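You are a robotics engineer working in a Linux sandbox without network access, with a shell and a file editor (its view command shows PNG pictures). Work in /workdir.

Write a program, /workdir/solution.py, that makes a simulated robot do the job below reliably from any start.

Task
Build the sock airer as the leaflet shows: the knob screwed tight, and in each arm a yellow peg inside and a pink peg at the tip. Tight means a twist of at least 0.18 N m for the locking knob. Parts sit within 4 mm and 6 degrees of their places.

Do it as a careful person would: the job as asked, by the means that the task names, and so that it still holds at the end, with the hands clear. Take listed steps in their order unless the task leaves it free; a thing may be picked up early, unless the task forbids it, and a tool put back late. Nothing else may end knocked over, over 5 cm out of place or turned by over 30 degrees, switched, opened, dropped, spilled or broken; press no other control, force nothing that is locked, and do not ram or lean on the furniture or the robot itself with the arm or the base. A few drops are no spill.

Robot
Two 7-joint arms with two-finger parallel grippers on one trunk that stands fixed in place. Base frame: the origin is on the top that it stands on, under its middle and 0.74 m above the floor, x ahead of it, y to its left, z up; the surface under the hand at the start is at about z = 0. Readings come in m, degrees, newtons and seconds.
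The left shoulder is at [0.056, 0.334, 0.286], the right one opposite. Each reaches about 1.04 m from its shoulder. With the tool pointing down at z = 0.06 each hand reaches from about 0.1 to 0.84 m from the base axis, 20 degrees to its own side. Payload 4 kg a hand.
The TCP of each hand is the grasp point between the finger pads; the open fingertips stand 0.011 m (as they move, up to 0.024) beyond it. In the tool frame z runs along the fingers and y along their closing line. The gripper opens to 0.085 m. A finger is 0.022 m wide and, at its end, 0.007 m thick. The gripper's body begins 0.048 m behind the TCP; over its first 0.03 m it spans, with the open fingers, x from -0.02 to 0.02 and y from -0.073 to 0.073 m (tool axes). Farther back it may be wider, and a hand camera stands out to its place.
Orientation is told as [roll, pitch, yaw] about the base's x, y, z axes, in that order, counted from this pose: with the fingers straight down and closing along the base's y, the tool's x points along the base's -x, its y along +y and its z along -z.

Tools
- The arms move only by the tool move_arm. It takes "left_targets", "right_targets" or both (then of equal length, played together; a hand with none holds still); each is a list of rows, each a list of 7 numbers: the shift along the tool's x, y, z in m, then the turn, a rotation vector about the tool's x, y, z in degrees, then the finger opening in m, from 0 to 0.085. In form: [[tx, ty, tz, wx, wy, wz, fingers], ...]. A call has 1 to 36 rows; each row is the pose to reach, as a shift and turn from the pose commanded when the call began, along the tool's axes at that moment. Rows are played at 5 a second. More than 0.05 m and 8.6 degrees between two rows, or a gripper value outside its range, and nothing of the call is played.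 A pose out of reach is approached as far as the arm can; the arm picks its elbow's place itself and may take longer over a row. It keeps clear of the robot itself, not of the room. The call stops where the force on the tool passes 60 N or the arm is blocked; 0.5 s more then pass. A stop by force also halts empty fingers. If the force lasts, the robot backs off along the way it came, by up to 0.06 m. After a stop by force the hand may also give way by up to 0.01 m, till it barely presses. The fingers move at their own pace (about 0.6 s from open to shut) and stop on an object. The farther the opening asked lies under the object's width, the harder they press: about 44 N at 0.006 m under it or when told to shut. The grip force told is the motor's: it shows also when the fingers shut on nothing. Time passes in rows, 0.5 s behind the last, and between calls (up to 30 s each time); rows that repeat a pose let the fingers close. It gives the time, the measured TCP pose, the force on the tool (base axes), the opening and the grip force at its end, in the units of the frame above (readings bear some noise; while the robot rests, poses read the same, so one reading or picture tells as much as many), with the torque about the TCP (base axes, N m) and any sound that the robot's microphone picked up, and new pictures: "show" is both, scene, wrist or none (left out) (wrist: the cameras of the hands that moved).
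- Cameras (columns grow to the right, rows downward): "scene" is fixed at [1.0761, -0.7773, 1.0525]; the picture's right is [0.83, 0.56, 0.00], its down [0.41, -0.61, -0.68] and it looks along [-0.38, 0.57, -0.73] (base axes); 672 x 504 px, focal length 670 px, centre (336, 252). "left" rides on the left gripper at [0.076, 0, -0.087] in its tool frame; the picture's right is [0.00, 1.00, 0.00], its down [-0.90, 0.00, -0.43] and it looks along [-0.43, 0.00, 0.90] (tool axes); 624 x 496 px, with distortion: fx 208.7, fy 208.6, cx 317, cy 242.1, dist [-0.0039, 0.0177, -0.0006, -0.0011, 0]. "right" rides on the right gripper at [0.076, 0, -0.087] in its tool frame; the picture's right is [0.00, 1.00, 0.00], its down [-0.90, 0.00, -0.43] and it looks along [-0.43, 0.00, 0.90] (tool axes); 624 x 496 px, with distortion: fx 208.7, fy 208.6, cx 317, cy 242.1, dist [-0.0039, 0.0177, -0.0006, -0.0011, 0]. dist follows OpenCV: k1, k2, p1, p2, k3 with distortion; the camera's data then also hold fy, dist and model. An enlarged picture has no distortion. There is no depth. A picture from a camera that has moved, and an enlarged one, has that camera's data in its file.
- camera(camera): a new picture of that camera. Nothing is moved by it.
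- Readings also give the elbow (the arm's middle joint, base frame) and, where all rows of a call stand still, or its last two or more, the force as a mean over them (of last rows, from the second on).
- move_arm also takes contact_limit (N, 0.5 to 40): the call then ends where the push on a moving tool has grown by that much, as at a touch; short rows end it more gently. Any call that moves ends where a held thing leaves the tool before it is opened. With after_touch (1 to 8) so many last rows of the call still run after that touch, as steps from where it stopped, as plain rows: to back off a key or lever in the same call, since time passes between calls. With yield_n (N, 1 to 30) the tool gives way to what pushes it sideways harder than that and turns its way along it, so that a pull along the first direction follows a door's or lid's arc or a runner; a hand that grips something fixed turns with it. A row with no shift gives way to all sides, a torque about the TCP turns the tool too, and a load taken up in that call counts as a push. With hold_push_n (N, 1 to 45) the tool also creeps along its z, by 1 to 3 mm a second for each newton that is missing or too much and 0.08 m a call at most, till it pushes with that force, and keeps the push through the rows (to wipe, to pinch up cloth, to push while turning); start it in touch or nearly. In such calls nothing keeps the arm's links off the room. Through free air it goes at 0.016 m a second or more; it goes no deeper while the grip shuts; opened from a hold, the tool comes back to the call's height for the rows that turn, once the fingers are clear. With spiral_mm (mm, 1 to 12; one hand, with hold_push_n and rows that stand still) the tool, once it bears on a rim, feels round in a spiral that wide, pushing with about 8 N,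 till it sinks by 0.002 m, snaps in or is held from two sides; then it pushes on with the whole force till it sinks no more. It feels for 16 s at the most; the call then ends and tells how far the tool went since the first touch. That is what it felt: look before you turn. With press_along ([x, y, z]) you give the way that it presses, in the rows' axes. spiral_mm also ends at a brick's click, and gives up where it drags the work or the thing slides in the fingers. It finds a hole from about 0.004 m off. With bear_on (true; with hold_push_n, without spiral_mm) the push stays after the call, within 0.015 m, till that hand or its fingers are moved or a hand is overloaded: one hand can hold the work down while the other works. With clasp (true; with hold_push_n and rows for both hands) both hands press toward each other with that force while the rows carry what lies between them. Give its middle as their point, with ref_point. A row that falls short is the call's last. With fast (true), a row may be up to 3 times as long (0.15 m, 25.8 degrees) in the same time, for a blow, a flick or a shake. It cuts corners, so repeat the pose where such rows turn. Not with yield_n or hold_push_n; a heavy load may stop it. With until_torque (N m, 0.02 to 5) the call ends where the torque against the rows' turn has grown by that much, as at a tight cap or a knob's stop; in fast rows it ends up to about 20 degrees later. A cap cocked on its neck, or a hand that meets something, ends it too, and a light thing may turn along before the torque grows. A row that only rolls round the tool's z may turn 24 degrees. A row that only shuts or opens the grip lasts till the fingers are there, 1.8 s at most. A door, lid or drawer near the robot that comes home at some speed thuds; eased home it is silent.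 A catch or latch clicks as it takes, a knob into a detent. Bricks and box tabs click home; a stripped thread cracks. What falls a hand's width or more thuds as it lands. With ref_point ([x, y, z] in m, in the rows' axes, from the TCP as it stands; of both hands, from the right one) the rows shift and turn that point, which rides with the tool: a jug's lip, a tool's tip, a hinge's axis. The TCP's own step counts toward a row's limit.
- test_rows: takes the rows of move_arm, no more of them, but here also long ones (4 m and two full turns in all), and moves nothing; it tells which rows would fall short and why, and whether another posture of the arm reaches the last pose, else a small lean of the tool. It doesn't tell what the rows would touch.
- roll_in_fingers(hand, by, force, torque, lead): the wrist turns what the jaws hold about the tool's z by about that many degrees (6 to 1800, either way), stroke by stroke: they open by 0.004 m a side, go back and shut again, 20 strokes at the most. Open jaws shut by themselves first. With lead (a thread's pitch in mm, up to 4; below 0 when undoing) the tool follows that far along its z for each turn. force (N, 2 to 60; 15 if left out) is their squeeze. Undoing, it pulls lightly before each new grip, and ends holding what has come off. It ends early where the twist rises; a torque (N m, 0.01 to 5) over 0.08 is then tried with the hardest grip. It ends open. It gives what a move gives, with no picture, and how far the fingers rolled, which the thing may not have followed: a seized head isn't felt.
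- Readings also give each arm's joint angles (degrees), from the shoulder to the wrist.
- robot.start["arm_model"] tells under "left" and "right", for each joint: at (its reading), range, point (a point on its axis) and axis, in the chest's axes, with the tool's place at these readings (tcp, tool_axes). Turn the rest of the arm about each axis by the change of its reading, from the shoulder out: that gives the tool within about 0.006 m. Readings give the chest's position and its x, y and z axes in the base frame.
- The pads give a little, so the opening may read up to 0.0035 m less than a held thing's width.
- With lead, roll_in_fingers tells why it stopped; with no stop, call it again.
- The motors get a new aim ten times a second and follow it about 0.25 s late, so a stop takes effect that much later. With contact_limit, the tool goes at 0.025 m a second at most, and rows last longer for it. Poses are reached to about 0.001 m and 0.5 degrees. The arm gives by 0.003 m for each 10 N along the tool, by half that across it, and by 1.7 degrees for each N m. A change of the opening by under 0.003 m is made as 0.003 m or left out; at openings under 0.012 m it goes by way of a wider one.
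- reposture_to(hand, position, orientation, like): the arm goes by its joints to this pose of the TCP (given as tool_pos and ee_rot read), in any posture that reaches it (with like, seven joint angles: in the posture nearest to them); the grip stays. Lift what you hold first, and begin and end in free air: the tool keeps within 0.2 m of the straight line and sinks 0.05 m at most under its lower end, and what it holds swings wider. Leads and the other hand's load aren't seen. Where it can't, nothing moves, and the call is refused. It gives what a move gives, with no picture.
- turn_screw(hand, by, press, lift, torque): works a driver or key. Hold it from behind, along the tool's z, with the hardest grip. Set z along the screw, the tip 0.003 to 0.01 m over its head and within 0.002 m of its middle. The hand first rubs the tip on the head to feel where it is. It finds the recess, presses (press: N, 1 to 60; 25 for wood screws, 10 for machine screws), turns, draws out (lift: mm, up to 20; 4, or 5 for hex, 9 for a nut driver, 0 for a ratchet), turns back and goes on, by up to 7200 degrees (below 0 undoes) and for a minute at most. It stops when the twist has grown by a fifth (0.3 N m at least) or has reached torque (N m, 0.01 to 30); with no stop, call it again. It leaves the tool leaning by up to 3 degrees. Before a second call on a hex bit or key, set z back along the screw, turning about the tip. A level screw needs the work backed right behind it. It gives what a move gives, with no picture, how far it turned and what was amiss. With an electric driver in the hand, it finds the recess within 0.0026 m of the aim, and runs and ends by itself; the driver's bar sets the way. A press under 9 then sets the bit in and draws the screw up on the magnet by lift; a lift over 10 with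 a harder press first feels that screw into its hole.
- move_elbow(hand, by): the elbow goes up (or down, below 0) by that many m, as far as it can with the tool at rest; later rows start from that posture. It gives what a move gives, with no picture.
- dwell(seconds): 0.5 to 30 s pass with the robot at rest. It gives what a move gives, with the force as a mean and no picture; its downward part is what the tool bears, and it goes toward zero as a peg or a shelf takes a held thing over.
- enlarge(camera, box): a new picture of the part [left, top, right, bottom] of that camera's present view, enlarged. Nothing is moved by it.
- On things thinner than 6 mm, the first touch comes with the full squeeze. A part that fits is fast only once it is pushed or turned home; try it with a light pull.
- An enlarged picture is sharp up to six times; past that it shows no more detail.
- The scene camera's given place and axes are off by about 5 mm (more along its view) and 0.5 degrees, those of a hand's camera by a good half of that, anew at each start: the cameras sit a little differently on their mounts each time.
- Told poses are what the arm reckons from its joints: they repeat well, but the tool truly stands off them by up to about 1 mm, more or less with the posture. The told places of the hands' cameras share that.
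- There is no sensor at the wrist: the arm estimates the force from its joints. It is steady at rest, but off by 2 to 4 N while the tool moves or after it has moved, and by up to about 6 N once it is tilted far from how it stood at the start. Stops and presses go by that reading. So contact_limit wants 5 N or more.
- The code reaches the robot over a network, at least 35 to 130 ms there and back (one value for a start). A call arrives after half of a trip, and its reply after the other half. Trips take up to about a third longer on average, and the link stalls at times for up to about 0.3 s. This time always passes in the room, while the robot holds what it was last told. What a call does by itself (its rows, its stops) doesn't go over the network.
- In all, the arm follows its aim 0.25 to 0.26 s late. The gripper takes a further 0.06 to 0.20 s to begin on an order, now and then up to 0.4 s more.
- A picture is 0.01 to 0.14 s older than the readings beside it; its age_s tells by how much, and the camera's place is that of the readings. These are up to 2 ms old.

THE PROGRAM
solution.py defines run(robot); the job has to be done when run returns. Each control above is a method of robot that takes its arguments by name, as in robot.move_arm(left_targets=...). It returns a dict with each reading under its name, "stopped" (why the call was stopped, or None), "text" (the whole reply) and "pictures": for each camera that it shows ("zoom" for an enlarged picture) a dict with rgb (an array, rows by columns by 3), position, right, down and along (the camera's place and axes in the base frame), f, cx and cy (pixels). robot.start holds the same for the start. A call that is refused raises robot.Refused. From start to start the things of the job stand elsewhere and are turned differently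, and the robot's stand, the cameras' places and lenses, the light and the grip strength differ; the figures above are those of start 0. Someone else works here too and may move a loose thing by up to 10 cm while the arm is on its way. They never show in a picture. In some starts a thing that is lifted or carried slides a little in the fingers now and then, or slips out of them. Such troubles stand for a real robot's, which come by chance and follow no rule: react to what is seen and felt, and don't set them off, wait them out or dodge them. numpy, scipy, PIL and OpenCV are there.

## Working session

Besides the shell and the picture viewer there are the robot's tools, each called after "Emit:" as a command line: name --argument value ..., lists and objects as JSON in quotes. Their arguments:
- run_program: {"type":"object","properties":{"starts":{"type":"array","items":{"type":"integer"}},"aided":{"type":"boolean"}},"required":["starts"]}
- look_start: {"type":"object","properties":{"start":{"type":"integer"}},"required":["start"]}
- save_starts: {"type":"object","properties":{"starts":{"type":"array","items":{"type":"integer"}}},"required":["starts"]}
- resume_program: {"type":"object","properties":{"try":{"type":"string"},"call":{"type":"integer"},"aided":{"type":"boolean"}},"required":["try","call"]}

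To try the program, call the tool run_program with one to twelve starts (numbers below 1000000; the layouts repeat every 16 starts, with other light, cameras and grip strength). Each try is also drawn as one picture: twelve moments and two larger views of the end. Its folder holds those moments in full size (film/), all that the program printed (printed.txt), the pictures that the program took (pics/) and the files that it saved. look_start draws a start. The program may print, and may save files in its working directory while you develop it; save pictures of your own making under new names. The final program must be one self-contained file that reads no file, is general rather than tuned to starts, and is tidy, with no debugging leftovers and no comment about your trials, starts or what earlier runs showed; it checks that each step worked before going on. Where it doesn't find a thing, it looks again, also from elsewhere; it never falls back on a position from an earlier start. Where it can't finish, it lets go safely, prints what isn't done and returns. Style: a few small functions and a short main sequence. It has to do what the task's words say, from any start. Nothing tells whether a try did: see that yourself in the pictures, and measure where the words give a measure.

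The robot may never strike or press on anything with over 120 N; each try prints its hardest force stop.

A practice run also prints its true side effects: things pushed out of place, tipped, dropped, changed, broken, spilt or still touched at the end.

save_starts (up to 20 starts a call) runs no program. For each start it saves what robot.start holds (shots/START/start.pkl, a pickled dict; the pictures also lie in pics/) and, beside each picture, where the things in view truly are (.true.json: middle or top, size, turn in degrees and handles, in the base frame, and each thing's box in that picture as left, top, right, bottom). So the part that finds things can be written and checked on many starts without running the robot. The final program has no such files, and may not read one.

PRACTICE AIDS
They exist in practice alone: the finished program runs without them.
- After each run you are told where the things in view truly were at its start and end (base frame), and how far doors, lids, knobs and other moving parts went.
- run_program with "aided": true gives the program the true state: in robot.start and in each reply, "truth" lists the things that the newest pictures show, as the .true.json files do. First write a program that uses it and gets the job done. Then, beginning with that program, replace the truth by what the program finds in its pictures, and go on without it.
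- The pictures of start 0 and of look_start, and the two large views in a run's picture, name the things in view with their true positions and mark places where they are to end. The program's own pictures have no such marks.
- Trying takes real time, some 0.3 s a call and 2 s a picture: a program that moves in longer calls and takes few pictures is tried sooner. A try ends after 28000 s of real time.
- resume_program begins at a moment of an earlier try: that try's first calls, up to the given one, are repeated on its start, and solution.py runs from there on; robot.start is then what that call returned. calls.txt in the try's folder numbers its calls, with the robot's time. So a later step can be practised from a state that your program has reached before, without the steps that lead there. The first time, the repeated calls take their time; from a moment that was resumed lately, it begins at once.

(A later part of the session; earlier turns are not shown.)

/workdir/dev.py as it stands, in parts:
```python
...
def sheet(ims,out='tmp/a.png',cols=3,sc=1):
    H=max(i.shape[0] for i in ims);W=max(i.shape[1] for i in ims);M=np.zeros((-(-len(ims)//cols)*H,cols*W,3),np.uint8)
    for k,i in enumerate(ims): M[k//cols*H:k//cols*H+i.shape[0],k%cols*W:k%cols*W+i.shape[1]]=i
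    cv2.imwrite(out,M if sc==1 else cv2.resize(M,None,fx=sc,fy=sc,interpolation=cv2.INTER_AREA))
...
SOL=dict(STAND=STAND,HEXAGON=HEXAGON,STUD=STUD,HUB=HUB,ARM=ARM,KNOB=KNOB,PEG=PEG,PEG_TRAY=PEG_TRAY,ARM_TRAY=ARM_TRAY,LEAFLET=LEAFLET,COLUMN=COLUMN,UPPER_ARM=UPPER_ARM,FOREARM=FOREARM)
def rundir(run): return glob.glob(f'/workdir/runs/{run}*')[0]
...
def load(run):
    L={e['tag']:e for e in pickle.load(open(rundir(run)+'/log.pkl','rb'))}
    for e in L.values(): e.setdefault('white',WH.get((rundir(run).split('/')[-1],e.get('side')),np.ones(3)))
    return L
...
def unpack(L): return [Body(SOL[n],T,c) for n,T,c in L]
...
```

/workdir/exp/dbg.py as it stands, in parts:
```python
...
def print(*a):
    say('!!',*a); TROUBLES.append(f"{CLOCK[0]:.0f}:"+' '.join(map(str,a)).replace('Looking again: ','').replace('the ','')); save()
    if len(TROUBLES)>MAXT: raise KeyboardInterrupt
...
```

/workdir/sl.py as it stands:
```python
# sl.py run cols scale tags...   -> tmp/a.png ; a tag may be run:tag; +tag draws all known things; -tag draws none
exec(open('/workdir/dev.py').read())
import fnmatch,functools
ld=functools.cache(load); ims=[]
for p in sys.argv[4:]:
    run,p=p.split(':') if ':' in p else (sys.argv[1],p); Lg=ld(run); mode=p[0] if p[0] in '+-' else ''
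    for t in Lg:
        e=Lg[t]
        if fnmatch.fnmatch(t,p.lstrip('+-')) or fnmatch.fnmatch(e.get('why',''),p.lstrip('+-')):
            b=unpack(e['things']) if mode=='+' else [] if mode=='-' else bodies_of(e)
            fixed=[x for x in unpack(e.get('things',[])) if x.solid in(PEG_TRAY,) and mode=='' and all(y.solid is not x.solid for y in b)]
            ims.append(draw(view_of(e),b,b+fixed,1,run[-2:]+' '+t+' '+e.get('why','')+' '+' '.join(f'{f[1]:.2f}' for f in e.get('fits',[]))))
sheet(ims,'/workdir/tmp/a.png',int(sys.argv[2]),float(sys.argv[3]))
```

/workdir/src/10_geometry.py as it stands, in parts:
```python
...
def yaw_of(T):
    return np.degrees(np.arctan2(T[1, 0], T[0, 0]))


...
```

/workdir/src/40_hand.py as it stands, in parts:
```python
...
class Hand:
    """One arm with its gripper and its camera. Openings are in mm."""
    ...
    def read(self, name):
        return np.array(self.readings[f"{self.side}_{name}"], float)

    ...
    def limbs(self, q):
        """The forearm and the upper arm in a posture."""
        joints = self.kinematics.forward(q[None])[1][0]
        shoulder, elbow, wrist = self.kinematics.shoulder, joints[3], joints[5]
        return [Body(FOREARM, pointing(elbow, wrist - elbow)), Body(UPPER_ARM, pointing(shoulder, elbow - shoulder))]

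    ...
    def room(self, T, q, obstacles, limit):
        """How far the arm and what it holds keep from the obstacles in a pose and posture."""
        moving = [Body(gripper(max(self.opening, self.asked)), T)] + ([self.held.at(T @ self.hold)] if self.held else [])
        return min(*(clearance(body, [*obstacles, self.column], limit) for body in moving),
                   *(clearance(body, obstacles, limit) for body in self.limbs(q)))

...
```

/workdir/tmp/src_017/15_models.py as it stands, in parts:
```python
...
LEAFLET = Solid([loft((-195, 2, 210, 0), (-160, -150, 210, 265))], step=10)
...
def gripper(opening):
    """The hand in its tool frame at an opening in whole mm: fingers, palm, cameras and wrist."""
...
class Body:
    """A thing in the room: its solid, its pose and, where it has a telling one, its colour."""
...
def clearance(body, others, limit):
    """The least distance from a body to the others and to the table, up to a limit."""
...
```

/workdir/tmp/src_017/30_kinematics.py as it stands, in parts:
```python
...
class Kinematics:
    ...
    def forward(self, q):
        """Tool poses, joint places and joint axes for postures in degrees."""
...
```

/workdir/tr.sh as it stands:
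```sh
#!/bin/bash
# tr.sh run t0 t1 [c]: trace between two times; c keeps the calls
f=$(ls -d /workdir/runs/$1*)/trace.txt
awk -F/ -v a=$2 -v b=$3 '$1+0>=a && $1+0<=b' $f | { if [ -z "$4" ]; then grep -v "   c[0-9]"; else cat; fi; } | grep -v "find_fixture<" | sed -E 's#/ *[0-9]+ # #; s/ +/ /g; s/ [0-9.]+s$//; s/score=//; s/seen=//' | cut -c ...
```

```bash
cd /workdir && python3 - <<'E'
exec(open('/workdir/dev.py').read())
class R: pass
for run,q,tag in (('020_start52',[58,51,22,63,-32,60,-120],'v145'),('020_start55',[-16,79,-99,52,38,105,87],'v172')):
    d=pickle.load(open(rundir(run)+'/room.pkl','rb')); r=R(); r.start=d['start']; h=Hand(r,dict(r.start),'right')
    things=unpack(load(run)[tag]['things']); q=np.array(q,float)
    T,pts,_=h.kinematics.forward(q[None]); print(run,'elbow',pts[0,3],'wrist',pts[0,5],'tool',T[0,:3,3],T[0,:3,:3])
    for name,b in zip(('fore','upper','grip'),h.limbs(q)+[Body(gripper(26),T[0])]):
        c=[(round(clearance(b,[o],0.1)*1e3),[k for k,v in SOL.items() if v is o.solid][0]) for o in things]; print(name,sorted(c)[:3])
    print([ (b.T[:3,3],yaw_of(b.T)) for b in things if b.solid is LEAFLET])
a=[cv2.imread(f) for f in ('runs/020_start52/film/07_828s.png','runs/020_start52/film/08_970s.png')]+[cv2.imread(f) for f in sorted(glob.glob('runs/020_start55/film/*'))[8:10]]
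sheet(a,'tmp/a.png',2,0.9); print(sorted(glob.glob('runs/020_start55/film/*')))
E
grep -n "blocked" runs/020_start55/calls.txt | head
```

```text
020_start52 elbow [ 0.24 -0.05  0.55] wrist [0.47 0.13 0.43] tool [0.47 0.21 0.14] [[ 0.02 -1.    0.01]
 [-0.96 -0.02  0.27]
 [-0.27 -0.01 -0.96]]
fore [(100, 'ARM'), (100, 'ARM'), (100, 'ARM')]
upper [(20, 'LEAFLET'), (100, 'ARM'), (100, 'ARM')]
grip [(48, 'PEG'), (58, 'PEG'), (61, 'ARM')]
[(array([ 0.28, -0.02,  0.  ]), np.float64(4.680225760623387))]
020_start55 elbow [ 0.45 -0.46  0.37] wrist [ 0.69 -0.27  0.45] tool [ 0.53 -0.11  0.24] [[-0.51  0.69 -0.52]
 [ 0.46  0.72  0.52]
 [ 0.73  0.03 -0.68]]
fore [(47, 'LEAFLET'), (100, 'ARM'), (100, 'ARM')]
upper [(23, 'LEAFLET'), (100, 'ARM'), (100, 'ARM')]
grip [(55, 'PEG'), (67, 'ARM'), (77, 'PEG')]
[(array([ 0.35, -0.17,  0.  ]), np.float64(42.61792121929812))]
['runs/020_start55/film/00_0s.png', 'runs/020_start55/film/01_43s.png', 'runs/020_start55/film/02_88s.png', 'runs/020_start55/film/03_125s.png', 'runs/020_start55/film/04_178s.png', 'runs/020_start55/film/05_246s.png', 'runs/020_start55/film/06_344s.png', 'runs/020_start55/film/07_606s.png', 'runs/020_start55/film/08_833s.png', 'runs/020_start55/film/09_977s.png', 'runs/020_start55/film/10_1141s.png', 'runs/020_start55/film/11_1302s.png']
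```

View /workdir/tmp/a.png

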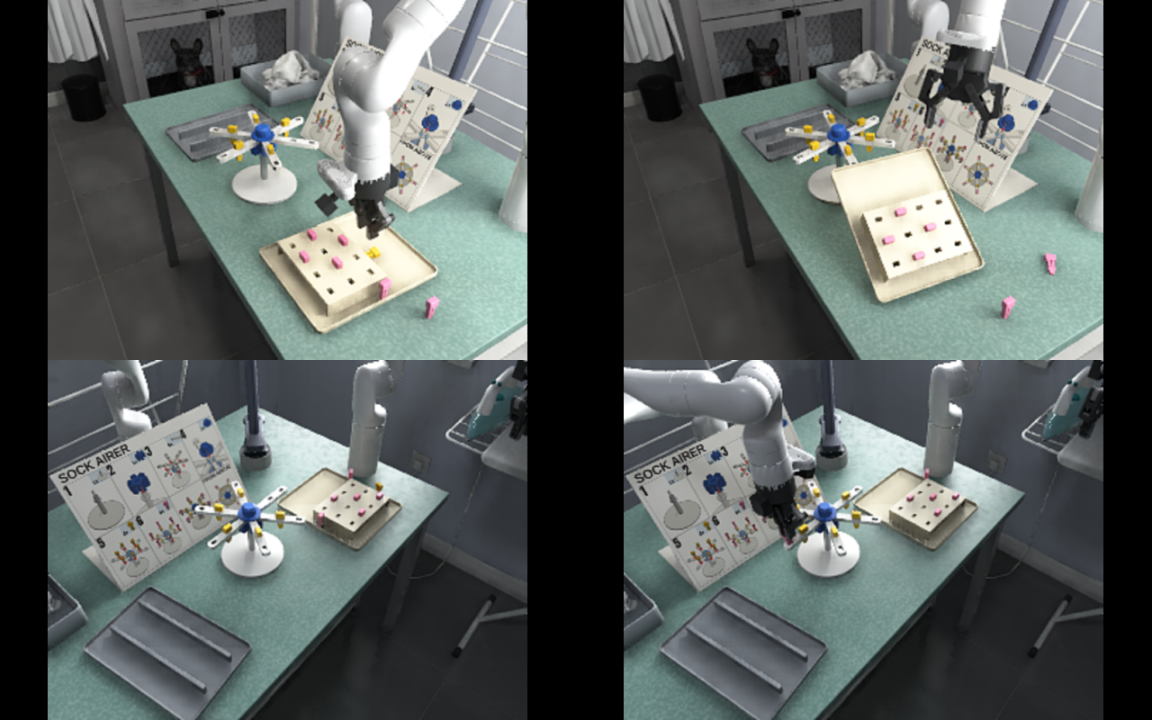

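```bash
cd /workdir && W=190 ./tr.sh 020_start52 815 850 c | cut -c1-175 | head -40; python3 sl.py 020_start52 3 0.62 v13[5-9] v140
```

```text
 815.6 c546 l 1 push<try_seat p=[423. -92.6 164.4] F=[-1.9 -1. 10.1] op=12.1 
 816.4 c547 l 1 push<try_seat p=[422.7 -93.2 163.5] F=[-5. 0.3 16.9] op=12.1 
 817.3 c548 l 1 push<try_seat p=[421.4 -94.2 161.2] F=[-4.8 2.1 25.1] op=12.1 
 818.1 c549 l 1 trim<push p=[424.4 -93.2 163.4] F=[-5. -3.8 17.8] op=12.1 
 818.9 c550 l 1 trim<push p=[424.7 -91.9 164.5] F=[-5.3 -5. 11.5] op=12.1 
 819.7 c551 l 1 trim<push p=[424.8 -90.8 165.7] F=[-3.8 -5.1 7.8] op=12.1 
 819.7 << push 0.026937841775274446
 819.7 fit v131 held_fit<measure_held yellowPEG p=[425.9 -89.3 137.3] yaw=-163.9 tilt=0.6 0.81 36 cov=1.00 d=[ 0. 0.9 -0.1 0.2 -0. 0. ]
 819.7 >> leave_in_seat left 
 821.8 c553 l 1 fingers<let_go p=[424.9 -90.3 166.7] F=[-0.4 -1.5 2. ] op=26.0 
 822.8 c554 l 2 let_go<leave_in_seat p=[425.3 -89.1 223.8] F=[-0.4 -0.2 1. ] op=26.0 
 822.8 >> inspect left yellow peg
 822.8 fit v132 measure_seat<inspect ARM p=[475.2 -76.9 130.7] yaw=-165.7 tilt=0.0 0.91 248 cov=1.00 d=[-0.2 -0.1 0.1 0. -0. -1.7]
 822.8 truth yellow sock peg [0.426, -0.089, 0.132] -164.0 1 [0.108, 0.156]
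 822.8 fit v133 seated_fit<inspect yellowPEG p=[426.6 -89.5 140.2] yaw=-163.4 tilt=0.5 0.96 64 cov=1.00 d=[-0.3 -0.2 2.9 0.5 -0.1 2.3]
 822.8 << inspect home True
 822.8 >> pick_up yellow peg
 822.8 plan handover None
 822.8 plan handover None
 822.8 plan handover None
 822.8 plan handover {'cost': 0.2, 'grasp': ((0, 0, -1), 12), 'opening': 32, 'release': 27}
 822.8 plan handover None
 822.8 plan handover {'cost': 0.72, 'grasp': ((0, 0, -1), 12), 'opening': 32, 'release': 27}
 822.8 plan pickup {'cost': 7.484, 'part': array([427., 255., 20.]), 'hand': 'left', 'grasp': ((3, 240, 1), 13), 'opening': 27}
 828.3 c557 l 13 travel<go p=[451.5 259.9 108.1] F=[-0.5 -0.2 0. ] op=26.0 [ 5. 33. -3. 103. -4. 54. -1.] 
 828.3 truth pink sock peg [0.519, 0.267, 0.029] 90.0 0 [0.005, 0.053]
 828.3 fit v134 measure_loose<pick_up yellowPEG p=[427.4 255.4 20.4] yaw=-93.5 tilt=109.8 0.16 88 cov=1.00 d=[-0. -0. -0. -0. -0. 0.]
 828.3 idn v134 measure_loose<pick_up yellow peg p=[423.2 255.4 11.3] yaw=-93.4 tilt=101.0 0.75 79 cov=1.00 d=[-4.3 0. -9.1 2.9 8.7 -0.4]
 828.3 plan handover {'cost': 0.2, 'grasp': ((0, 0, -1), 12), 'opening': 32, 'release': 27}
 828.3 plan pickup {'cost': 7.128, 'part': array([423., 255., 11.]), 'hand': 'left', 'grasp': ((3, 255, 1), 13), 'opening': 27}
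 831.8 c559 l 8 travel<go p=[444. 256.7 92. ] F=[-0.6 -0.1 0.3] op=26.0 [ 7. 31. -2. 111. -1. 42. -5.] 
 831.8 truth pink sock peg [0.519, 0.267, 0.029] 90.0 0 [0.005, 0.053]
 831.8 fit v135 measure_loose<pick_up yellowPEG p=[423.3 255.3 11.2] yaw=-93.4 tilt=101.1 0.52 90 cov=1.00 d=[ 0.1 -0.1 -0.1 0. -0. 0. ]
 831.8 idn v135 measure_loose<pick_up yellow peg p=[423.5 255. 9.7] yaw=-94.4 tilt=91.3 0.76 84 cov=1.00 d=[ 0.3 -0.4 -1.5 2.3 9.6 -1.2]
 831.8 plan handover {'cost': 0.2, 'grasp': ((0, 0, -1), 12), 'opening': 32, 'release': 27}
 831.8 plan pickup {'cost': 7.063, 'part': array([424., 255., 10.]), 'hand': 'left', 'grasp': ((3, 270, 1), 13), 'opening': 27}
 833.8 c561 l 1 trim<grip p=[438.4 253.9 55.6] F=[-0.4 -0.2 -0.1] op=26.0 
 835.4 c562 l 1 grip<pick_up p=[439.3 254.4 30. ] F=[ 0.2 -0.3 1.5] op=26.0 
 836.2 c563 l 1 trim<grip p=[438.7 253.6 31.4] F=[ 0.2 -0.4 1.3] op=26.0 
 837.0 c564 l 1 trim<grip p=[439.1 254.2 30. ] F=[0.1 0. 1.1] op=26.0 
```

View /workdir/tmp/a.png

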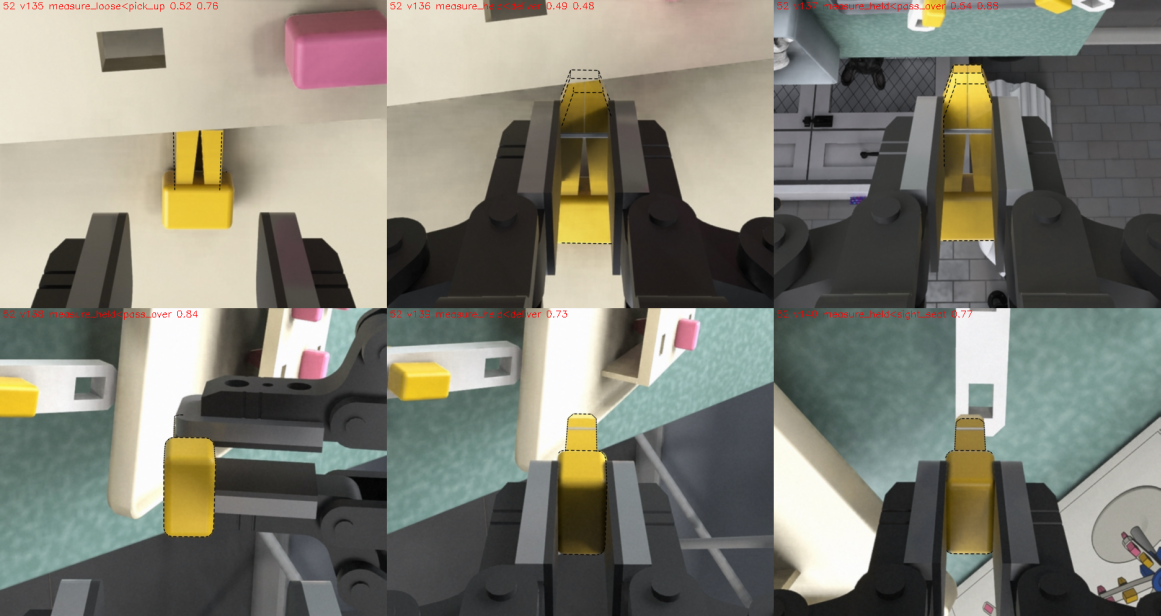

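```bash
cd /workdir && for r in 020_start52 020_start55 020_start58 020_start62 017_start53 017_start49; do echo $r; grep -A6 "roll_in" runs/$r/trace.txt | grep -E "roll_in|seated_fit|inspect.*KNOB" | cut -c1-420 | sed -E 's/ +/ /g'; done; python3 - <<'E'
exec(open('/workdir/dev.py').read())
for run in ['020_start52','020_start55','020_start58','020_start62']:
    L=load(run)
    for t,e in L.items():
        if e['why'].startswith('review') and e.get('truth'):
            th=e['truth'] if isinstance(e['truth'],list) else e['truth']['things']
            print(run,t,[(x['tilt'],round(x['centre'][2]*1e3)) for x in th if 'arm' in x['name'] and 'tray' not in x['name']],[(x['name'][:6],x['foot_top_z']) for x in th if 'knob' in x['name'] or 'hub' in x['name']])
E
```

```text
020_start52
 485.2/ 547 c344 l roll_in_fingers screw<leave_in_seat p=[501. -73.5 178. ] F=[ 0.6 -0.4 0.6] op=50.8 [ 22. 54. -50. 62. 40. 80. 170.] 
 545.1/ 606 c345 l roll_in_fingers screw<leave_in_seat p=[500.1 -72.9 175.2] F=[0.7 0.5 0.4] op=50.8 [ 22. 53. -48. 63. 36. 77. 162.] 
 598.5/ 674 c346 l roll_in_fingers screw<leave_in_seat p=[500.4 -73.5 173.4] F=[0.8 0.1 0. ] op=51.2 [ 32. 47. -21. 63. 16. 72. 57.] the twist at the wrist rose to the torque asked for
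020_start55
 480.6/ 555 c347 r roll_in_fingers screw<leave_in_seat p=[403.2 -11.7 176.8] F=[ 0.6 -0.7 3. ] op=48.8 [ -97. -66. -81. 93. -66. 97. -151.] 
 540.3/ 623 c348 r roll_in_fingers screw<leave_in_seat p=[404.2 -11.5 174.6] F=[-0.3 -1.1 1.7] op=48.8 [ -98. -68. -80. 92. -66. 99. -161.] 
 606.4/ 717 c349 r roll_in_fingers screw<leave_in_seat p=[403.6 -11.6 172.5] F=[-1.2 -0.6 2.5] op=48.8 [ -99. -50. -104. 92. -48. 78. -1.] the twist at the wrist rose to the torque asked for
020_start58
 493.2/ 561 c354 l roll_in_fingers screw<leave_in_seat p=[505.9 -82.8 177.5] F=[-0.6 0. -0.8] op=49.3 [ 26. 52. -40. 59. 30. 78. 150.] 
 552.9/ 627 c355 l roll_in_fingers screw<leave_in_seat p=[506. -82.9 175. ] F=[-0.2 1.3 0.5] op=48.7 [ 26. 53. -43. 58. 34. 80. 158.] 
 605.5/ 699 c356 l roll_in_fingers screw<leave_in_seat p=[506.6 -83.2 173.5] F=[1.2 0.6 1.5] op=48.7 [ 36. 48. -16. 58. 12. 75. 42.] the twist at the wrist rose to the torque asked for
020_start62
1088.2/1391 c678 r roll_in_fingers screw<leave_in_seat p=[476.9 36.4 177.4] F=[ 1.2 -0.7 -0.3] op=50.3 [ 62. 42. 39. 76. -27. 70. -175.] 
1149.0/1458 c679 r roll_in_fingers screw<leave_in_seat p=[477.6 36. 175.5] F=[ 0.2 -0.3 1. ] op=50.3 [ 62. 43. 40. 76. -28. 70. -174.] 
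1202.8/1526 c680 r roll_in_fingers screw<leave_in_seat p=[476.8 37.4 174.1] F=[ 1.4 -1. 0.1] op=49.2 [ 50. 39. 16. 76. -11. 65. -96.] the twist at the wrist rose to the torque asked for
017_start53
 444.2/ 537 c287 l roll_in_fingers screw<leave_in_seat p=[ 472.9 -140.3 179.2] F=[-0.5 1. 3.2] op=50.7 [ 34. 55. -42. 52. 34. 82. 157.] 
 505.0/ 604 c288 l roll_in_fingers screw<leave_in_seat p=[ 473.2 -140.7 178.3] F=[-2. 0.9 0.8] op=50.7 [ 34. 55. -41. 52. 33. 82. 157.] 
 559.6/ 687 c289 l roll_in_fingers screw<leave_in_seat p=[ 473.2 -140.8 176.5] F=[-1.6 0.5 2.3] op=50.7 [ 39. 52. -24. 52. 20. 79. 81.] the twist at the wrist rose to the torque asked for
 561.4/ 691 fit v94 inspect<leave_in_seat blueKNOB p=[ 472.2 -140.8 141.1] yaw=-23.7 tilt=0.0 score=0.78 seen=280 d=[-0.1 -0. -7.3 0. 0. -0.1] 0.1s
017_start49
 451.5/ 530 c300 l roll_in_fingers screw<leave_in_seat p=[499.2 -80.4 177.8] F=[-1.1 0. 0.3] op=50.0 [ 25. 54. -47. 59. 38. 81. 166.] 
 511.1/ 611 c301 l roll_in_fingers screw<leave_in_seat p=[499.2 -80.3 175.4] F=[-0.6 -1.6 -0.7] op=48.6 [ 25. 53. -44. 60. 35. 79. 158.] 
 564.4/ 701 c302 l roll_in_fingers screw<leave_in_seat p=[498.5 -80.2 172.9] F=[-1.2 -1.2 -0.8] op=48.6 [ 33. 48. -24. 62. 19. 73. 72.] the twist at the wrist rose to the torque asked for
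 566.1/ 704 fit v96 inspect<leave_in_seat blueKNOB p=[498.1 -79.2 140.4] yaw=-9.7 tilt=0.0 score=0.79 seen=275 d=[ 0.3 0.2 -7.6 0. 0. 0.2] 0.1s
020_start52 v90 [(3, 123), (3, 123), (3, 123), (3, 123), (3, 123)] [('airer ', [0.105, 0.131])]
020_start52 v98 [(0, 125), (0, 125), (0, 125), (0, 125), (0, 125)] [('airer ', [0.105, 0.131])]
020_start52 v145 [(1, 125), (1, 124), (0, 126), (0, 126), (2, 124)] [('airer ', [0.105, 0.131])]
020_start52 v273 [(0, 125), (0, 125), (0, 125), (0, 125), (0, 125)] [('airer ', [0.105, 0.131])]
020_start55 v89 [(3, 123), (3, 123), (3, 123), (3, 123), (3, 123)] [('airer ', [0.105, 0.131])]
020_start55 v97 [(0, 125), (0, 125), (0, 126), (0, 125), (0, 126)] [('airer ', [0.105, 0.131])]
020_start55 v167 [(0, 125), (0, 125), (0, 126), (0, 125), (0, 126)] [('airer ', [0.105, 0.131])]
020_start55 v239 [(0, 125), (0, 125), (0, 125), (0, 125), (0, 125)] [('airer ', [0.105, 0.131])]
020_start58 v89 [(3, 123), (3, 123), (3, 123), (3, 123), (3, 123)] [('airer ', [0.105, 0.131])]
020_start58 v97 [(0, 126), (0, 125), (0, 125), (0, 126), (0, 126)] [('airer ', [0.105, 0.131])]
020_start62 v338 [(3, 123), (3, 123), (3, 123), (3, 123), (3, 123)] [('airer ', [0.105, 0.131])]
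020_start62 v347 [(0, 125), (0, 125), (0, 125), (0, 126), (0, 126)] [('airer ', [0.105, 0.131])]
```

```bash
cd /workdir && cat tmp/sag.py | head -30; python3 tmp/sag.py 2>&1 | cut -c1-200 | head -70
```

```text
import re,sys,glob
for r in sys.argv[1:]:
    L=open(glob.glob(f'/workdir/runs/{r}*')[0]+'/trace.txt').read().split('\n'); kind=''; out=[]; z=None; cur=None
    for l in L:
        m=re.search(r'>> (pick_up|drive_home) +(.*)',l)
        if m: kind=m[1][0]+m[2].strip()[0]
        if '>> push' in l: cur=[z]
        m=re.search(r' c\d+ .*p=\[(.*?)\] F=\[(.*?)\]',l)
        if m:
            z=float(m[1].split()[2]); F=float(m[2].split()[2])
            if cur and ' push<' in l: cur.append((z,F))
        if '<< push' in l:
            if kind in('py','pp'): out.append(f"{kind[1]}:{cur[0]-cur[-1][0]:.0f}/{cur[-1][1]:.0f}")
            cur=None
        if 'roll_in' in l: out.append('roll z'+f'{z:.1f}')
        m=re.search(r'(seated_fit|inspect<\w+) blueKNOB p=\[(.*?)\]|seated_fit<inspect blueKNOB p=\[(.*?)\]',l)
        if m: out.append('K'+(m[2] or m[3]).split()[2])
    print(r,*out)
```

```bash
cd /workdir && cat > tmp/steps.py <<'E'
import re,sys,glob
for r in sys.argv[1:]:
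    L=open(glob.glob(f'/workdir/runs/{r}*')[0]+'/trace.txt').read().split('\n'); kind=''; P=None; cur=None; print(r)
    for l in L:
        m=re.search(r'>> (pick_up|drive_home) +(.*)',l)
        if m: kind=m[1][0]+m[2].strip()[0]
        if '>> push' in l: cur=[]; P0=P; t0=l.split('/')[0]
        m=re.search(r' c\d+ .*p=\[(.*?)\] F=\[(.*?)\]',l)
        if m:
            P=[float(x) for x in m[1].split()]; F=[float(x) for x in m[2].split()]
            if cur is not None: cur.append(('|' if 'trim' in l or 'ease' in l else '')+f"{P0[2]-P[2]:.0f}/{F[2]:.0f}"+(f"s{(F[0]**2+F[1]**2)**.5:.0f}" if (F[0]**2+F[1]**2)>36 else ''))
        if '<< push' in l: last=' '.join(cur); cur=None; print(t0,kind,last,end=' ')
        m=re.search(r'truth (\w+) sock peg \[(.*?)\] \S+ (\d+) \[.*, (.*)\]',l)
        if m and 'last' in dir() and last: print('top',m[4],'tilt',m[3],end=''); last=None
        if '<< inspect' in l: print(' ',l.split()[-1]); last=None
E
python3 tmp/steps.py 020_start52 020_start55 | grep -v "^ *True\|^ *False" | cut -c1-210
```

```text
020_start52
 140.7 ph 4/1 8/-0 12/-0 16/-1 20/1 20/3 |20/4 |20/4 |20/4   True
 185.4 pa 5/-1 8/-1 12/-1 14/4 17/6 |16/4s7 |16/2s9 |16/2s9   True
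 223.4 pa 4/-0 8/0 12/1 14/5 16/8 |16/6 |16/3 |16/1s7   True
 260.7 pa 4/-0 8/-1 12/0 15/2 16/7 18/10 |18/8 |18/4 |17/1   True
 294.9 pa 3/0 8/-0 12/-0 14/3 15/9 |15/8 |15/8 |15/8   True
 333.4 pa 4/0 8/-0 12/-1 14/3 15/8 16/13 |16/12 |16/12 |16/8   True
 374.4 pa 5/-0 8/-0 12/-1 16/-2 16/3 |16/4 |16/3 |16/4   True
 417.3 pl 0/4 0/9   True
 640.5 py 2/3 6/5 13/5 16/6 19/7 24/7 27/8 29/12 31/20 34/28 |32/18s10 |31/10s12 |30/6s11 top 0.156 tilt 1  True
 684.0 py 4/2 6/5 8/9 14/12 18/12 25/11 28/12 33/13 34/14 34/19 36/26 38/33 |36/20s10 |35/10s12 |32/4s10   True
 725.6 py 2/4 6/7 12/7 16/8 21/7 23/7 29/6 30/9 31/16 33/23 36/32 |35/20s7 |33/12s12 |32/7s12   True
 769.3 py 2/5 6/7 13/7 16/5 20/6 24/6 28/7 31/8 32/14 34/22 37/31s7 |35/20 |34/11s7 |32/5s7   True
 809.2 py 2/4 6/8 12/9 15/9 21/8 25/8 27/8 31/10 32/17 35/25 |32/18s6 |31/12s7 |30/8s6 top 0.156 tilt 1  True
 879.9 py 1/4 5/11 11/10 16/10 21/10 24/11 28/10 30/15 31/23 33/37 |32/22 |30/8s8 |28/-0   True
1007.0 pp 4/0 6/3 10/6 16/8 20/7 24/8 27/8 32/8 36/8 38/9 39/16 41/24 45/32s7 |42/14s11 |36/3s12 |31/-2s9 top 0.156 tilt 4  True
1182.8 pp 4/0 5/4 8/10 16/10 20/10 25/10 28/11 32/10 34/14 36/22 40/30s7 |36/9 |31/0 |24/0 top 0.156 tilt 1  False
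1201.6 dp 5/1 8/0 10/4 15/5 19/7 22/11 25/16s7 27/25s9 31/35s12 |24/15s8 |18/5 |14/1 top 0.156 tilt 1  False
1217.3 dp 4/0 8/0 11/1 14/3 18/8 22/12s7 25/18s9 28/26s9 31/35s14 36/43s16 |26/19s9 |20/5 |14/1 top 0.156 tilt 1  False
1233.6 dp 4/0 8/1 12/1 15/3 19/6 22/9 25/13s7 28/21s10 31/30s12 35/39s13 |27/17s10 |21/5 |17/2 top 0.156 tilt 1  False
1249.1 dp 5/0 8/1 12/0 16/3 18/5 22/7 26/10 29/17 31/26s11 35/33s13 40/42s16 |30/19s8 |24/7 |18/1 top 0.156 tilt 1  False
1268.3 dp 4/2 8/2 11/3 15/6 18/7 22/12 25/19s7 27/26s9 31/35s11 36/42s14 |26/18s11 |19/5 |13/1 top 0.156 tilt 1  False
1284.8 dp 4/-0 8/0 12/2 15/3 18/7 22/11 25/16s8 28/24s12 31/33s13 36/41s15 |27/18s11 |21/6 |16/2 top 0.156 tilt 1  False
1302.1 dp 3/1 8/1 11/-0 16/2 18/5 22/6 26/11s7 29/16s7 32/24s11 35/33s13 40/42s15 |30/18s8 |23/5 |17/1 top 0.156 tilt 1  False
1320.2 dp 4/0 8/1 12/1 15/2 18/4 22/7 26/12 29/17s8 32/27s12 35/35s14 40/42s15 |30/20s9 |25/7 |19/0 top 0.156 tilt 1  True
1390.2 pp 3/3 6/5 10/8 14/11 19/12 25/13 29/13 33/13 36/13 40/13 43/16 44/22 48/28 |40/8s6 |31/1 |28/-0 top 0.157 tilt 4  True
1434.3 pp 3/2 6/5 11/8 14/11 20/13 25/13s6 28/14s6 32/13 36/13 40/13 43/14 45/21 49/29s7 |39/7 |32/0 |27/-2 top 0.157 tilt 4  True
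1477.4 pp 3/3 6/5 10/8 13/12 20/13s7 24/14s10 29/13s10 33/13s9 39/10s7 41/12 42/16 44/22 48/28 |41/8 |34/1 |29/-2 top 0.157 tilt 4  True
1532.1 pp 3/2 6/4 11/5 16/5 21/5 25/6 28/6 33/5 36/4 39/9 41/14 45/21 48/28 |40/8s9 |32/2s9 |29/1s9   True
020_start55
 121.6 ph 4/2 8/0 12/2 17/2 19/2 19/8 19/19s7 |19/19s7 |19/16 |19/14   True
 163.5 pa 4/2 8/2 12/1 16/2 15/7 17/10 |17/9 |16/8 |17/4   True
 199.9 pa 4/1 9/2 12/2 16/2 15/7 17/11 19/13 |19/7 |18/2 |17/1s9   True
 239.8 pa 4/1 8/2 12/2 15/2 15/9 17/10 |17/8 |17/3 |17/2   True
 272.0 pa 4/1 8/1 12/0 16/3 16/7 17/10 18/14 |18/9 |18/6 |18/4   True
 310.1 pa 4/0 8/2 12/2 15/3 16/9 18/12s6 |17/10s7 |18/8 |17/4   True
 371.8 pa 4/0 8/-0 12/1 15/2   True
 414.0 pl 0/5 0/10 |0/8 |0/7 |0/7   True
 643.9 py 2/3 4/11 11/11 16/11 21/10 24/11 28/11 29/17 29/28 |28/16 |28/12s7 |28/4s8 top 0.156 tilt 1  True
 690.7 py 2/7 4/15 12/14 17/12 19/14 24/15 27/18 28/26 30/40s6 |29/16 |29/-2 |22/-10   True
 729.5 py 2/5 6/9 12/10s9 15/9 20/8 23/9 28/9 28/15 28/28 |27/23 |27/17 |27/11s7 top 0.157 tilt 3  True
 766.6 py 3/5 7/6 12/8s7 15/9 20/9 24/10 29/7 29/15 30/30 |30/15 |29/3 |24/-3 top 0.16 tilt 2  False
 782.7 dy 4/1 7/4 10/9 11/20 12/38 |11/23 |11/10 |10/2 top 0.156 tilt 0  True
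 816.3 py 3/5 5/9 12/9 16/9 21/9 23/8 28/10 29/16 29/28s6 |29/19 |28/12 |29/5 top 0.157 tilt 1  True
 917.9 py 3/4 6/8 11/7 16/7 21/9 24/7 28/8 29/17 30/27 |30/16 |30/8 |29/0 top 0.156 tilt 0  True
 975.0 pp 2/6 6/9 12/11 17/9 19/10 24/10 28/10 29/17 30/30 |28/7 |22/-4 |18/-7 1029.3 pp 2/5 5/10 12/8 16/9 20/11 24/12 28/12 29/18 30/28 |29/8 |23/-4 |18/-6 top 0.158 tilt 3  False
1046.8 dp 4/2 6/4 9/9 11/19 12/35 |10/13 |6/-0 |-1/1 top 0.156 tilt 1  True
1085.6 pp 3/7 6/8 13/10 16/9 20/9 25/9 28/8 28/18 31/27 33/46s7 |31/7 |22/-6 |16/-3 top 0.172 tilt 6  False
1104.8 dp 5/2 8/1 12/1 16/4 16/12 17/31 18/55s12 |17/19s8 |10/0 |2/2 top 0.156 tilt 0  True
1140.5 pp 3/6 5/9 12/7 16/8 20/8 24/7 28/8 29/14 30/22 32/33 |30/17s8 |28/4s9 |24/-2s6 top 0.157 tilt 3  True
1178.8 pp 3/4 5/11 12/12 16/12 20/12 25/12 28/12 30/19 31/33 |28/1 |19/-8 |14/-8 top 0.162 tilt 1  False
1196.0 dp 4/1 6/4 9/14 14/14 15/30 18/49s9 |13/8 |2/0 |-1/2 top 0.156 tilt 1  True
1231.0 pp 2/3 5/7 12/8 17/10 21/10 26/6 29/8 29/14 30/24 33/37 |31/15s8 |28/0s8 |22/-5 top 0.156 tilt 1  True
1272.0 pp 3/7 3/12 10/14 15/15 20/15 23/16 28/15 28/21 30/31 |28/7 |23/-3 |18/-7 top 0.157 tilt 0  True
```

```bash
cd /workdir && grep -n "roll_in" runs/020_start52/calls.txt runs/020_start55/calls.txt | cut -c1-200; cat > exp/probe.py <<'E'
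import numpy as np
def run(robot):
    s=robot.start; side='left' if 0.15<s['left_tool_pos'][2]<0.2 else 'right'
    def go(wz,op=0,tz=0):
        r=robot.move_arm(**{side+'_targets':[[0,0,tz,0,0,wz,op]]*3}); return r
    def show(r): return f"{r[side+'_ee_rot'][2]:.1f}:{r[side+'_moment'][2]:.2f}"
    print(s['text'][-300:])
    r=go(0); m0=r[side+'_moment'][2]; out=[show(r)]
    for k in range(14):
        r=go(2.5); out.append(show(r))
        if abs(r[side+'_moment'][2]-m0)>0.46: break
    print('tighten',*out); out=[]
    for k in range(16):
        r=go(-3); out.append(show(r))
    print('loosen',*out)
E
cp exp/probe.py solution.py
```

```text
runs/020_start52/calls.txt:344:344 485.2 s roll_in_fingers
runs/020_start52/calls.txt:345:345 545.1 s roll_in_fingers
runs/020_start52/calls.txt:346:346 598.5 s roll_in_fingers
runs/020_start55/calls.txt:347:347 480.6 s roll_in_fingers
runs/020_start55/calls.txt:348:348 540.3 s roll_in_fingers
runs/020_start55/calls.txt:349:349 606.4 s roll_in_fingers
```

Emit:
resume_program --try "020_start52" --call 346 --aided true

```text
start 52: the program ran to its end; ended at 625 s after 22 calls; force stops 0; side effects: airer knob is still touched; picture: runs/021_start52/film.png
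truly, at the start (base frame, m): airer stand middle [0.5, -0.073, 0.077], turned -46.0 degrees; airer hub middle [0.395, 0.195, 0.017], turned 90.0 degrees; airer arm middle [0.588, -0.358, 0.023], turned 94.0 degrees; yellow sock peg middle [0.565, 0.179, 0.029], turned 90.0 degrees; pink sock peg middle [0.565, 0.223, 0.029], turned 90.0 degrees; airer arm middle [0.542, -0.362, 0.023], turned 94.0 degrees; yellow sock peg middle [0.565, 0.267, 0.029], turned 90.0 degrees; pink sock peg middle [0.429, 0.422, 0.024], turned -180.0 degrees; airer arm middle [0.496, -0.365, 0.023], turned 94.0 degrees; yellow sock peg middle [0.52, 0.223, 0.029], turned 90.0 degrees; pink sock peg middle [0.52, 0.179, 0.029], turned 90.0 degrees; airer arm middle [0.451, -0.368, 0.023], turned 94.0 degrees; yellow sock peg middle [0.495, 0.411, 0.024], turned -108.0 degrees; pink sock peg middle [0.52, 0.267, 0.029], turned 90.0 degrees; airer arm middle [0.405, -0.371, 0.023], turned 94.0 degrees; yellow sock peg middle [0.475, 0.179, 0.029], turned 90.0 degrees
truly, at the end (base frame, m): airer stand middle [0.5, -0.073, 0.077], turned -46.0 degrees; airer hub middle [0.5, -0.073, 0.118], turned 20.0 degrees; airer arm middle [0.569, -0.048, 0.125], turned 20.0 degrees; yellow sock peg middle [0.565, 0.179, 0.029], turned 90.0 degrees; pink sock peg middle [0.565, 0.223, 0.029], turned 90.0 degrees; airer arm middle [0.443, -0.026, 0.125], turned 140.0 degrees; yellow sock peg middle [0.565, 0.267, 0.029], turned 90.0 degrees; pink sock peg middle [0.429, 0.422, 0.024], turned -180.0 degrees; airer arm middle [0.487, -0.146, 0.125], turned -100.0 degrees; yellow sock peg middle [0.52, 0.223, 0.029], turned 90.0 degrees; pink sock peg middle [0.52, 0.179, 0.029], turned 90.0 degrees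; airer arm middle [0.556, -0.121, 0.125], turned -40.0 degrees; yellow sock peg middle [0.495, 0.411, 0.024], turned -108.0 degrees; pink sock peg middle [0.52, 0.267, 0.029], turned 90.0 degrees; airer arm middle [0.513, -0.001, 0.125], turned 80.0 degrees; yellow sock peg middle [0.475, 0.179, 0.029], turned 90.0 degrees
right_joint angles: [-16.9, 15.0, 18.0, 79.9, -4.7, 86.0, 5.1]
right_elbow: [0.1639, -0.368, 0.6919]
chest position: [-0.0001, 0.0001, 0.2857]
chest axes: [[1.0, 0.0, 0.0], [0.0, 1.0, 0.0], [0.0, 0.0, 1.0]]
fingers rolled: 450.0
strokes: 5
stopped: the twist at the wrist rose to the torque asked for
tighten 71.1:0.18 69.2:0.47 66.6:0.52 63.9:0.40 61.9:0.55 59.4:0.73
loosen 60.9:-0.17 64.1:-0.12 67.0:-0.14 69.9:-0.23 73.3:-0.19 76.2:-0.15 79.3:-0.07 82.6:-0.07 85.5:-0.05 88.6:0.05 91.2:0.06 94.4:0.11 97.4:0.01 100.5:0.00 103.5:0.13 106.6:0.10
```

Emit:
resume_program --try "020_start55" --call 349 --aided true

```text
start 55: the program ran to its end; ended at 632 s after 22 calls; force stops 0; side effects: airer knob is still touched; picture: runs/022_start55/film.png
truly, at the start (base frame, m): airer stand middle [0.403, -0.011, 0.077], turned -164.0 degrees; airer hub middle [0.212, 0.134, 0.017], turned 135.0 degrees; airer arm middle [0.732, -0.113, 0.023], turned 143.0 degrees; yellow sock peg middle [0.344, 0.243, 0.029], turned 135.0 degrees; pink sock peg middle [0.312, 0.274, 0.029], turned 135.0 degrees; airer arm middle [0.705, -0.149, 0.023], turned 143.0 degrees; yellow sock peg middle [0.281, 0.306, 0.029], turned 135.0 degrees; pink sock peg middle [0.25, 0.337, 0.029], turned 135.0 degrees; airer arm middle [0.677, -0.186, 0.023], turned 143.0 degrees; yellow sock peg middle [0.281, 0.243, 0.029], turned 135.0 degrees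; pink sock peg middle [0.317, 0.165, 0.028], turned 153.0 degrees; airer arm middle [0.57, -0.175, 0.017], turned -128.0 degrees; yellow sock peg middle [0.204, 0.346, 0.028], turned -156.0 degrees; pink sock peg middle [0.25, 0.274, 0.029], turned 135.0 degrees; airer arm middle [0.622, -0.26, 0.023], turned 143.0 degrees; yellow sock peg middle [0.308, 0.119, 0.024], turned -47.0 degrees
truly, at the end (base frame, m): airer stand middle [0.403, -0.011, 0.077], turned -164.0 degrees; airer hub middle [0.404, -0.011, 0.118], turned 77.0 degrees; airer arm middle [0.387, -0.083, 0.126], turned -103.0 degrees; yellow sock peg middle [0.344, 0.243, 0.029], turned 135.0 degrees; pink sock peg middle [0.312, 0.274, 0.029], turned 135.0 degrees; airer arm middle [0.349, 0.039, 0.126], turned 137.0 degrees; yellow sock peg middle [0.281, 0.306, 0.029], turned 135.0 degrees; pink sock peg middle [0.25, 0.337, 0.029], turned 135.0 degrees; airer arm middle [0.474, 0.011, 0.125], turned 17.0 degrees; yellow sock peg middle [0.281, 0.243, 0.029], turned 135.0 degrees; pink sock peg middle [0.317, 0.165, 0.028], turned 153.0 degrees; airer arm middle [0.333, -0.033, 0.126], turned -163.0 degrees; yellow sock peg middle [0.204, 0.346, 0.028], turned -156.0 degrees; pink sock peg middle [0.25, 0.274, 0.029], turned 135.0 degrees; airer arm middle [0.42, 0.061, 0.125], turned 77.0 degrees; yellow sock peg middle [0.308, 0.119, 0.024], turned -47.0 degrees
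joint angles: [-99.1, -49.7, -104.5, 91.9, -48.4, 77.8, -0.6]
right_elbow: [0.0978, -0.0069, 0.5529]
chest position: [-0.0001, 0.0001, 0.2859]
chest axes: [[1.0, 0.0, 0.0], [0.0, 1.0, 0.0], [0.0, 0.0, 1.0]]
fingers rolled: 604.0
strokes: 6
stopped: the twist at the wrist rose to the torque asked for
tighten 178.5:-0.01 176.4:0.35 173.9:0.38 171.6:0.25 169.3:0.44 166.8:0.50
loosen 168.1:-0.48 171.3:-0.42 174.1:-0.31 177.6:0.02 -179.7:-0.31 -176.5:-0.15 -173.4:-0.15 -170.3:-0.17 -167.5:-0.28 -164.3:-0.21 -161.5:-0.02 -158.3:-0.15 -155.3:-0.12 -152.4:-0.15 -149.3:-0.06 -146.2:0.00
```

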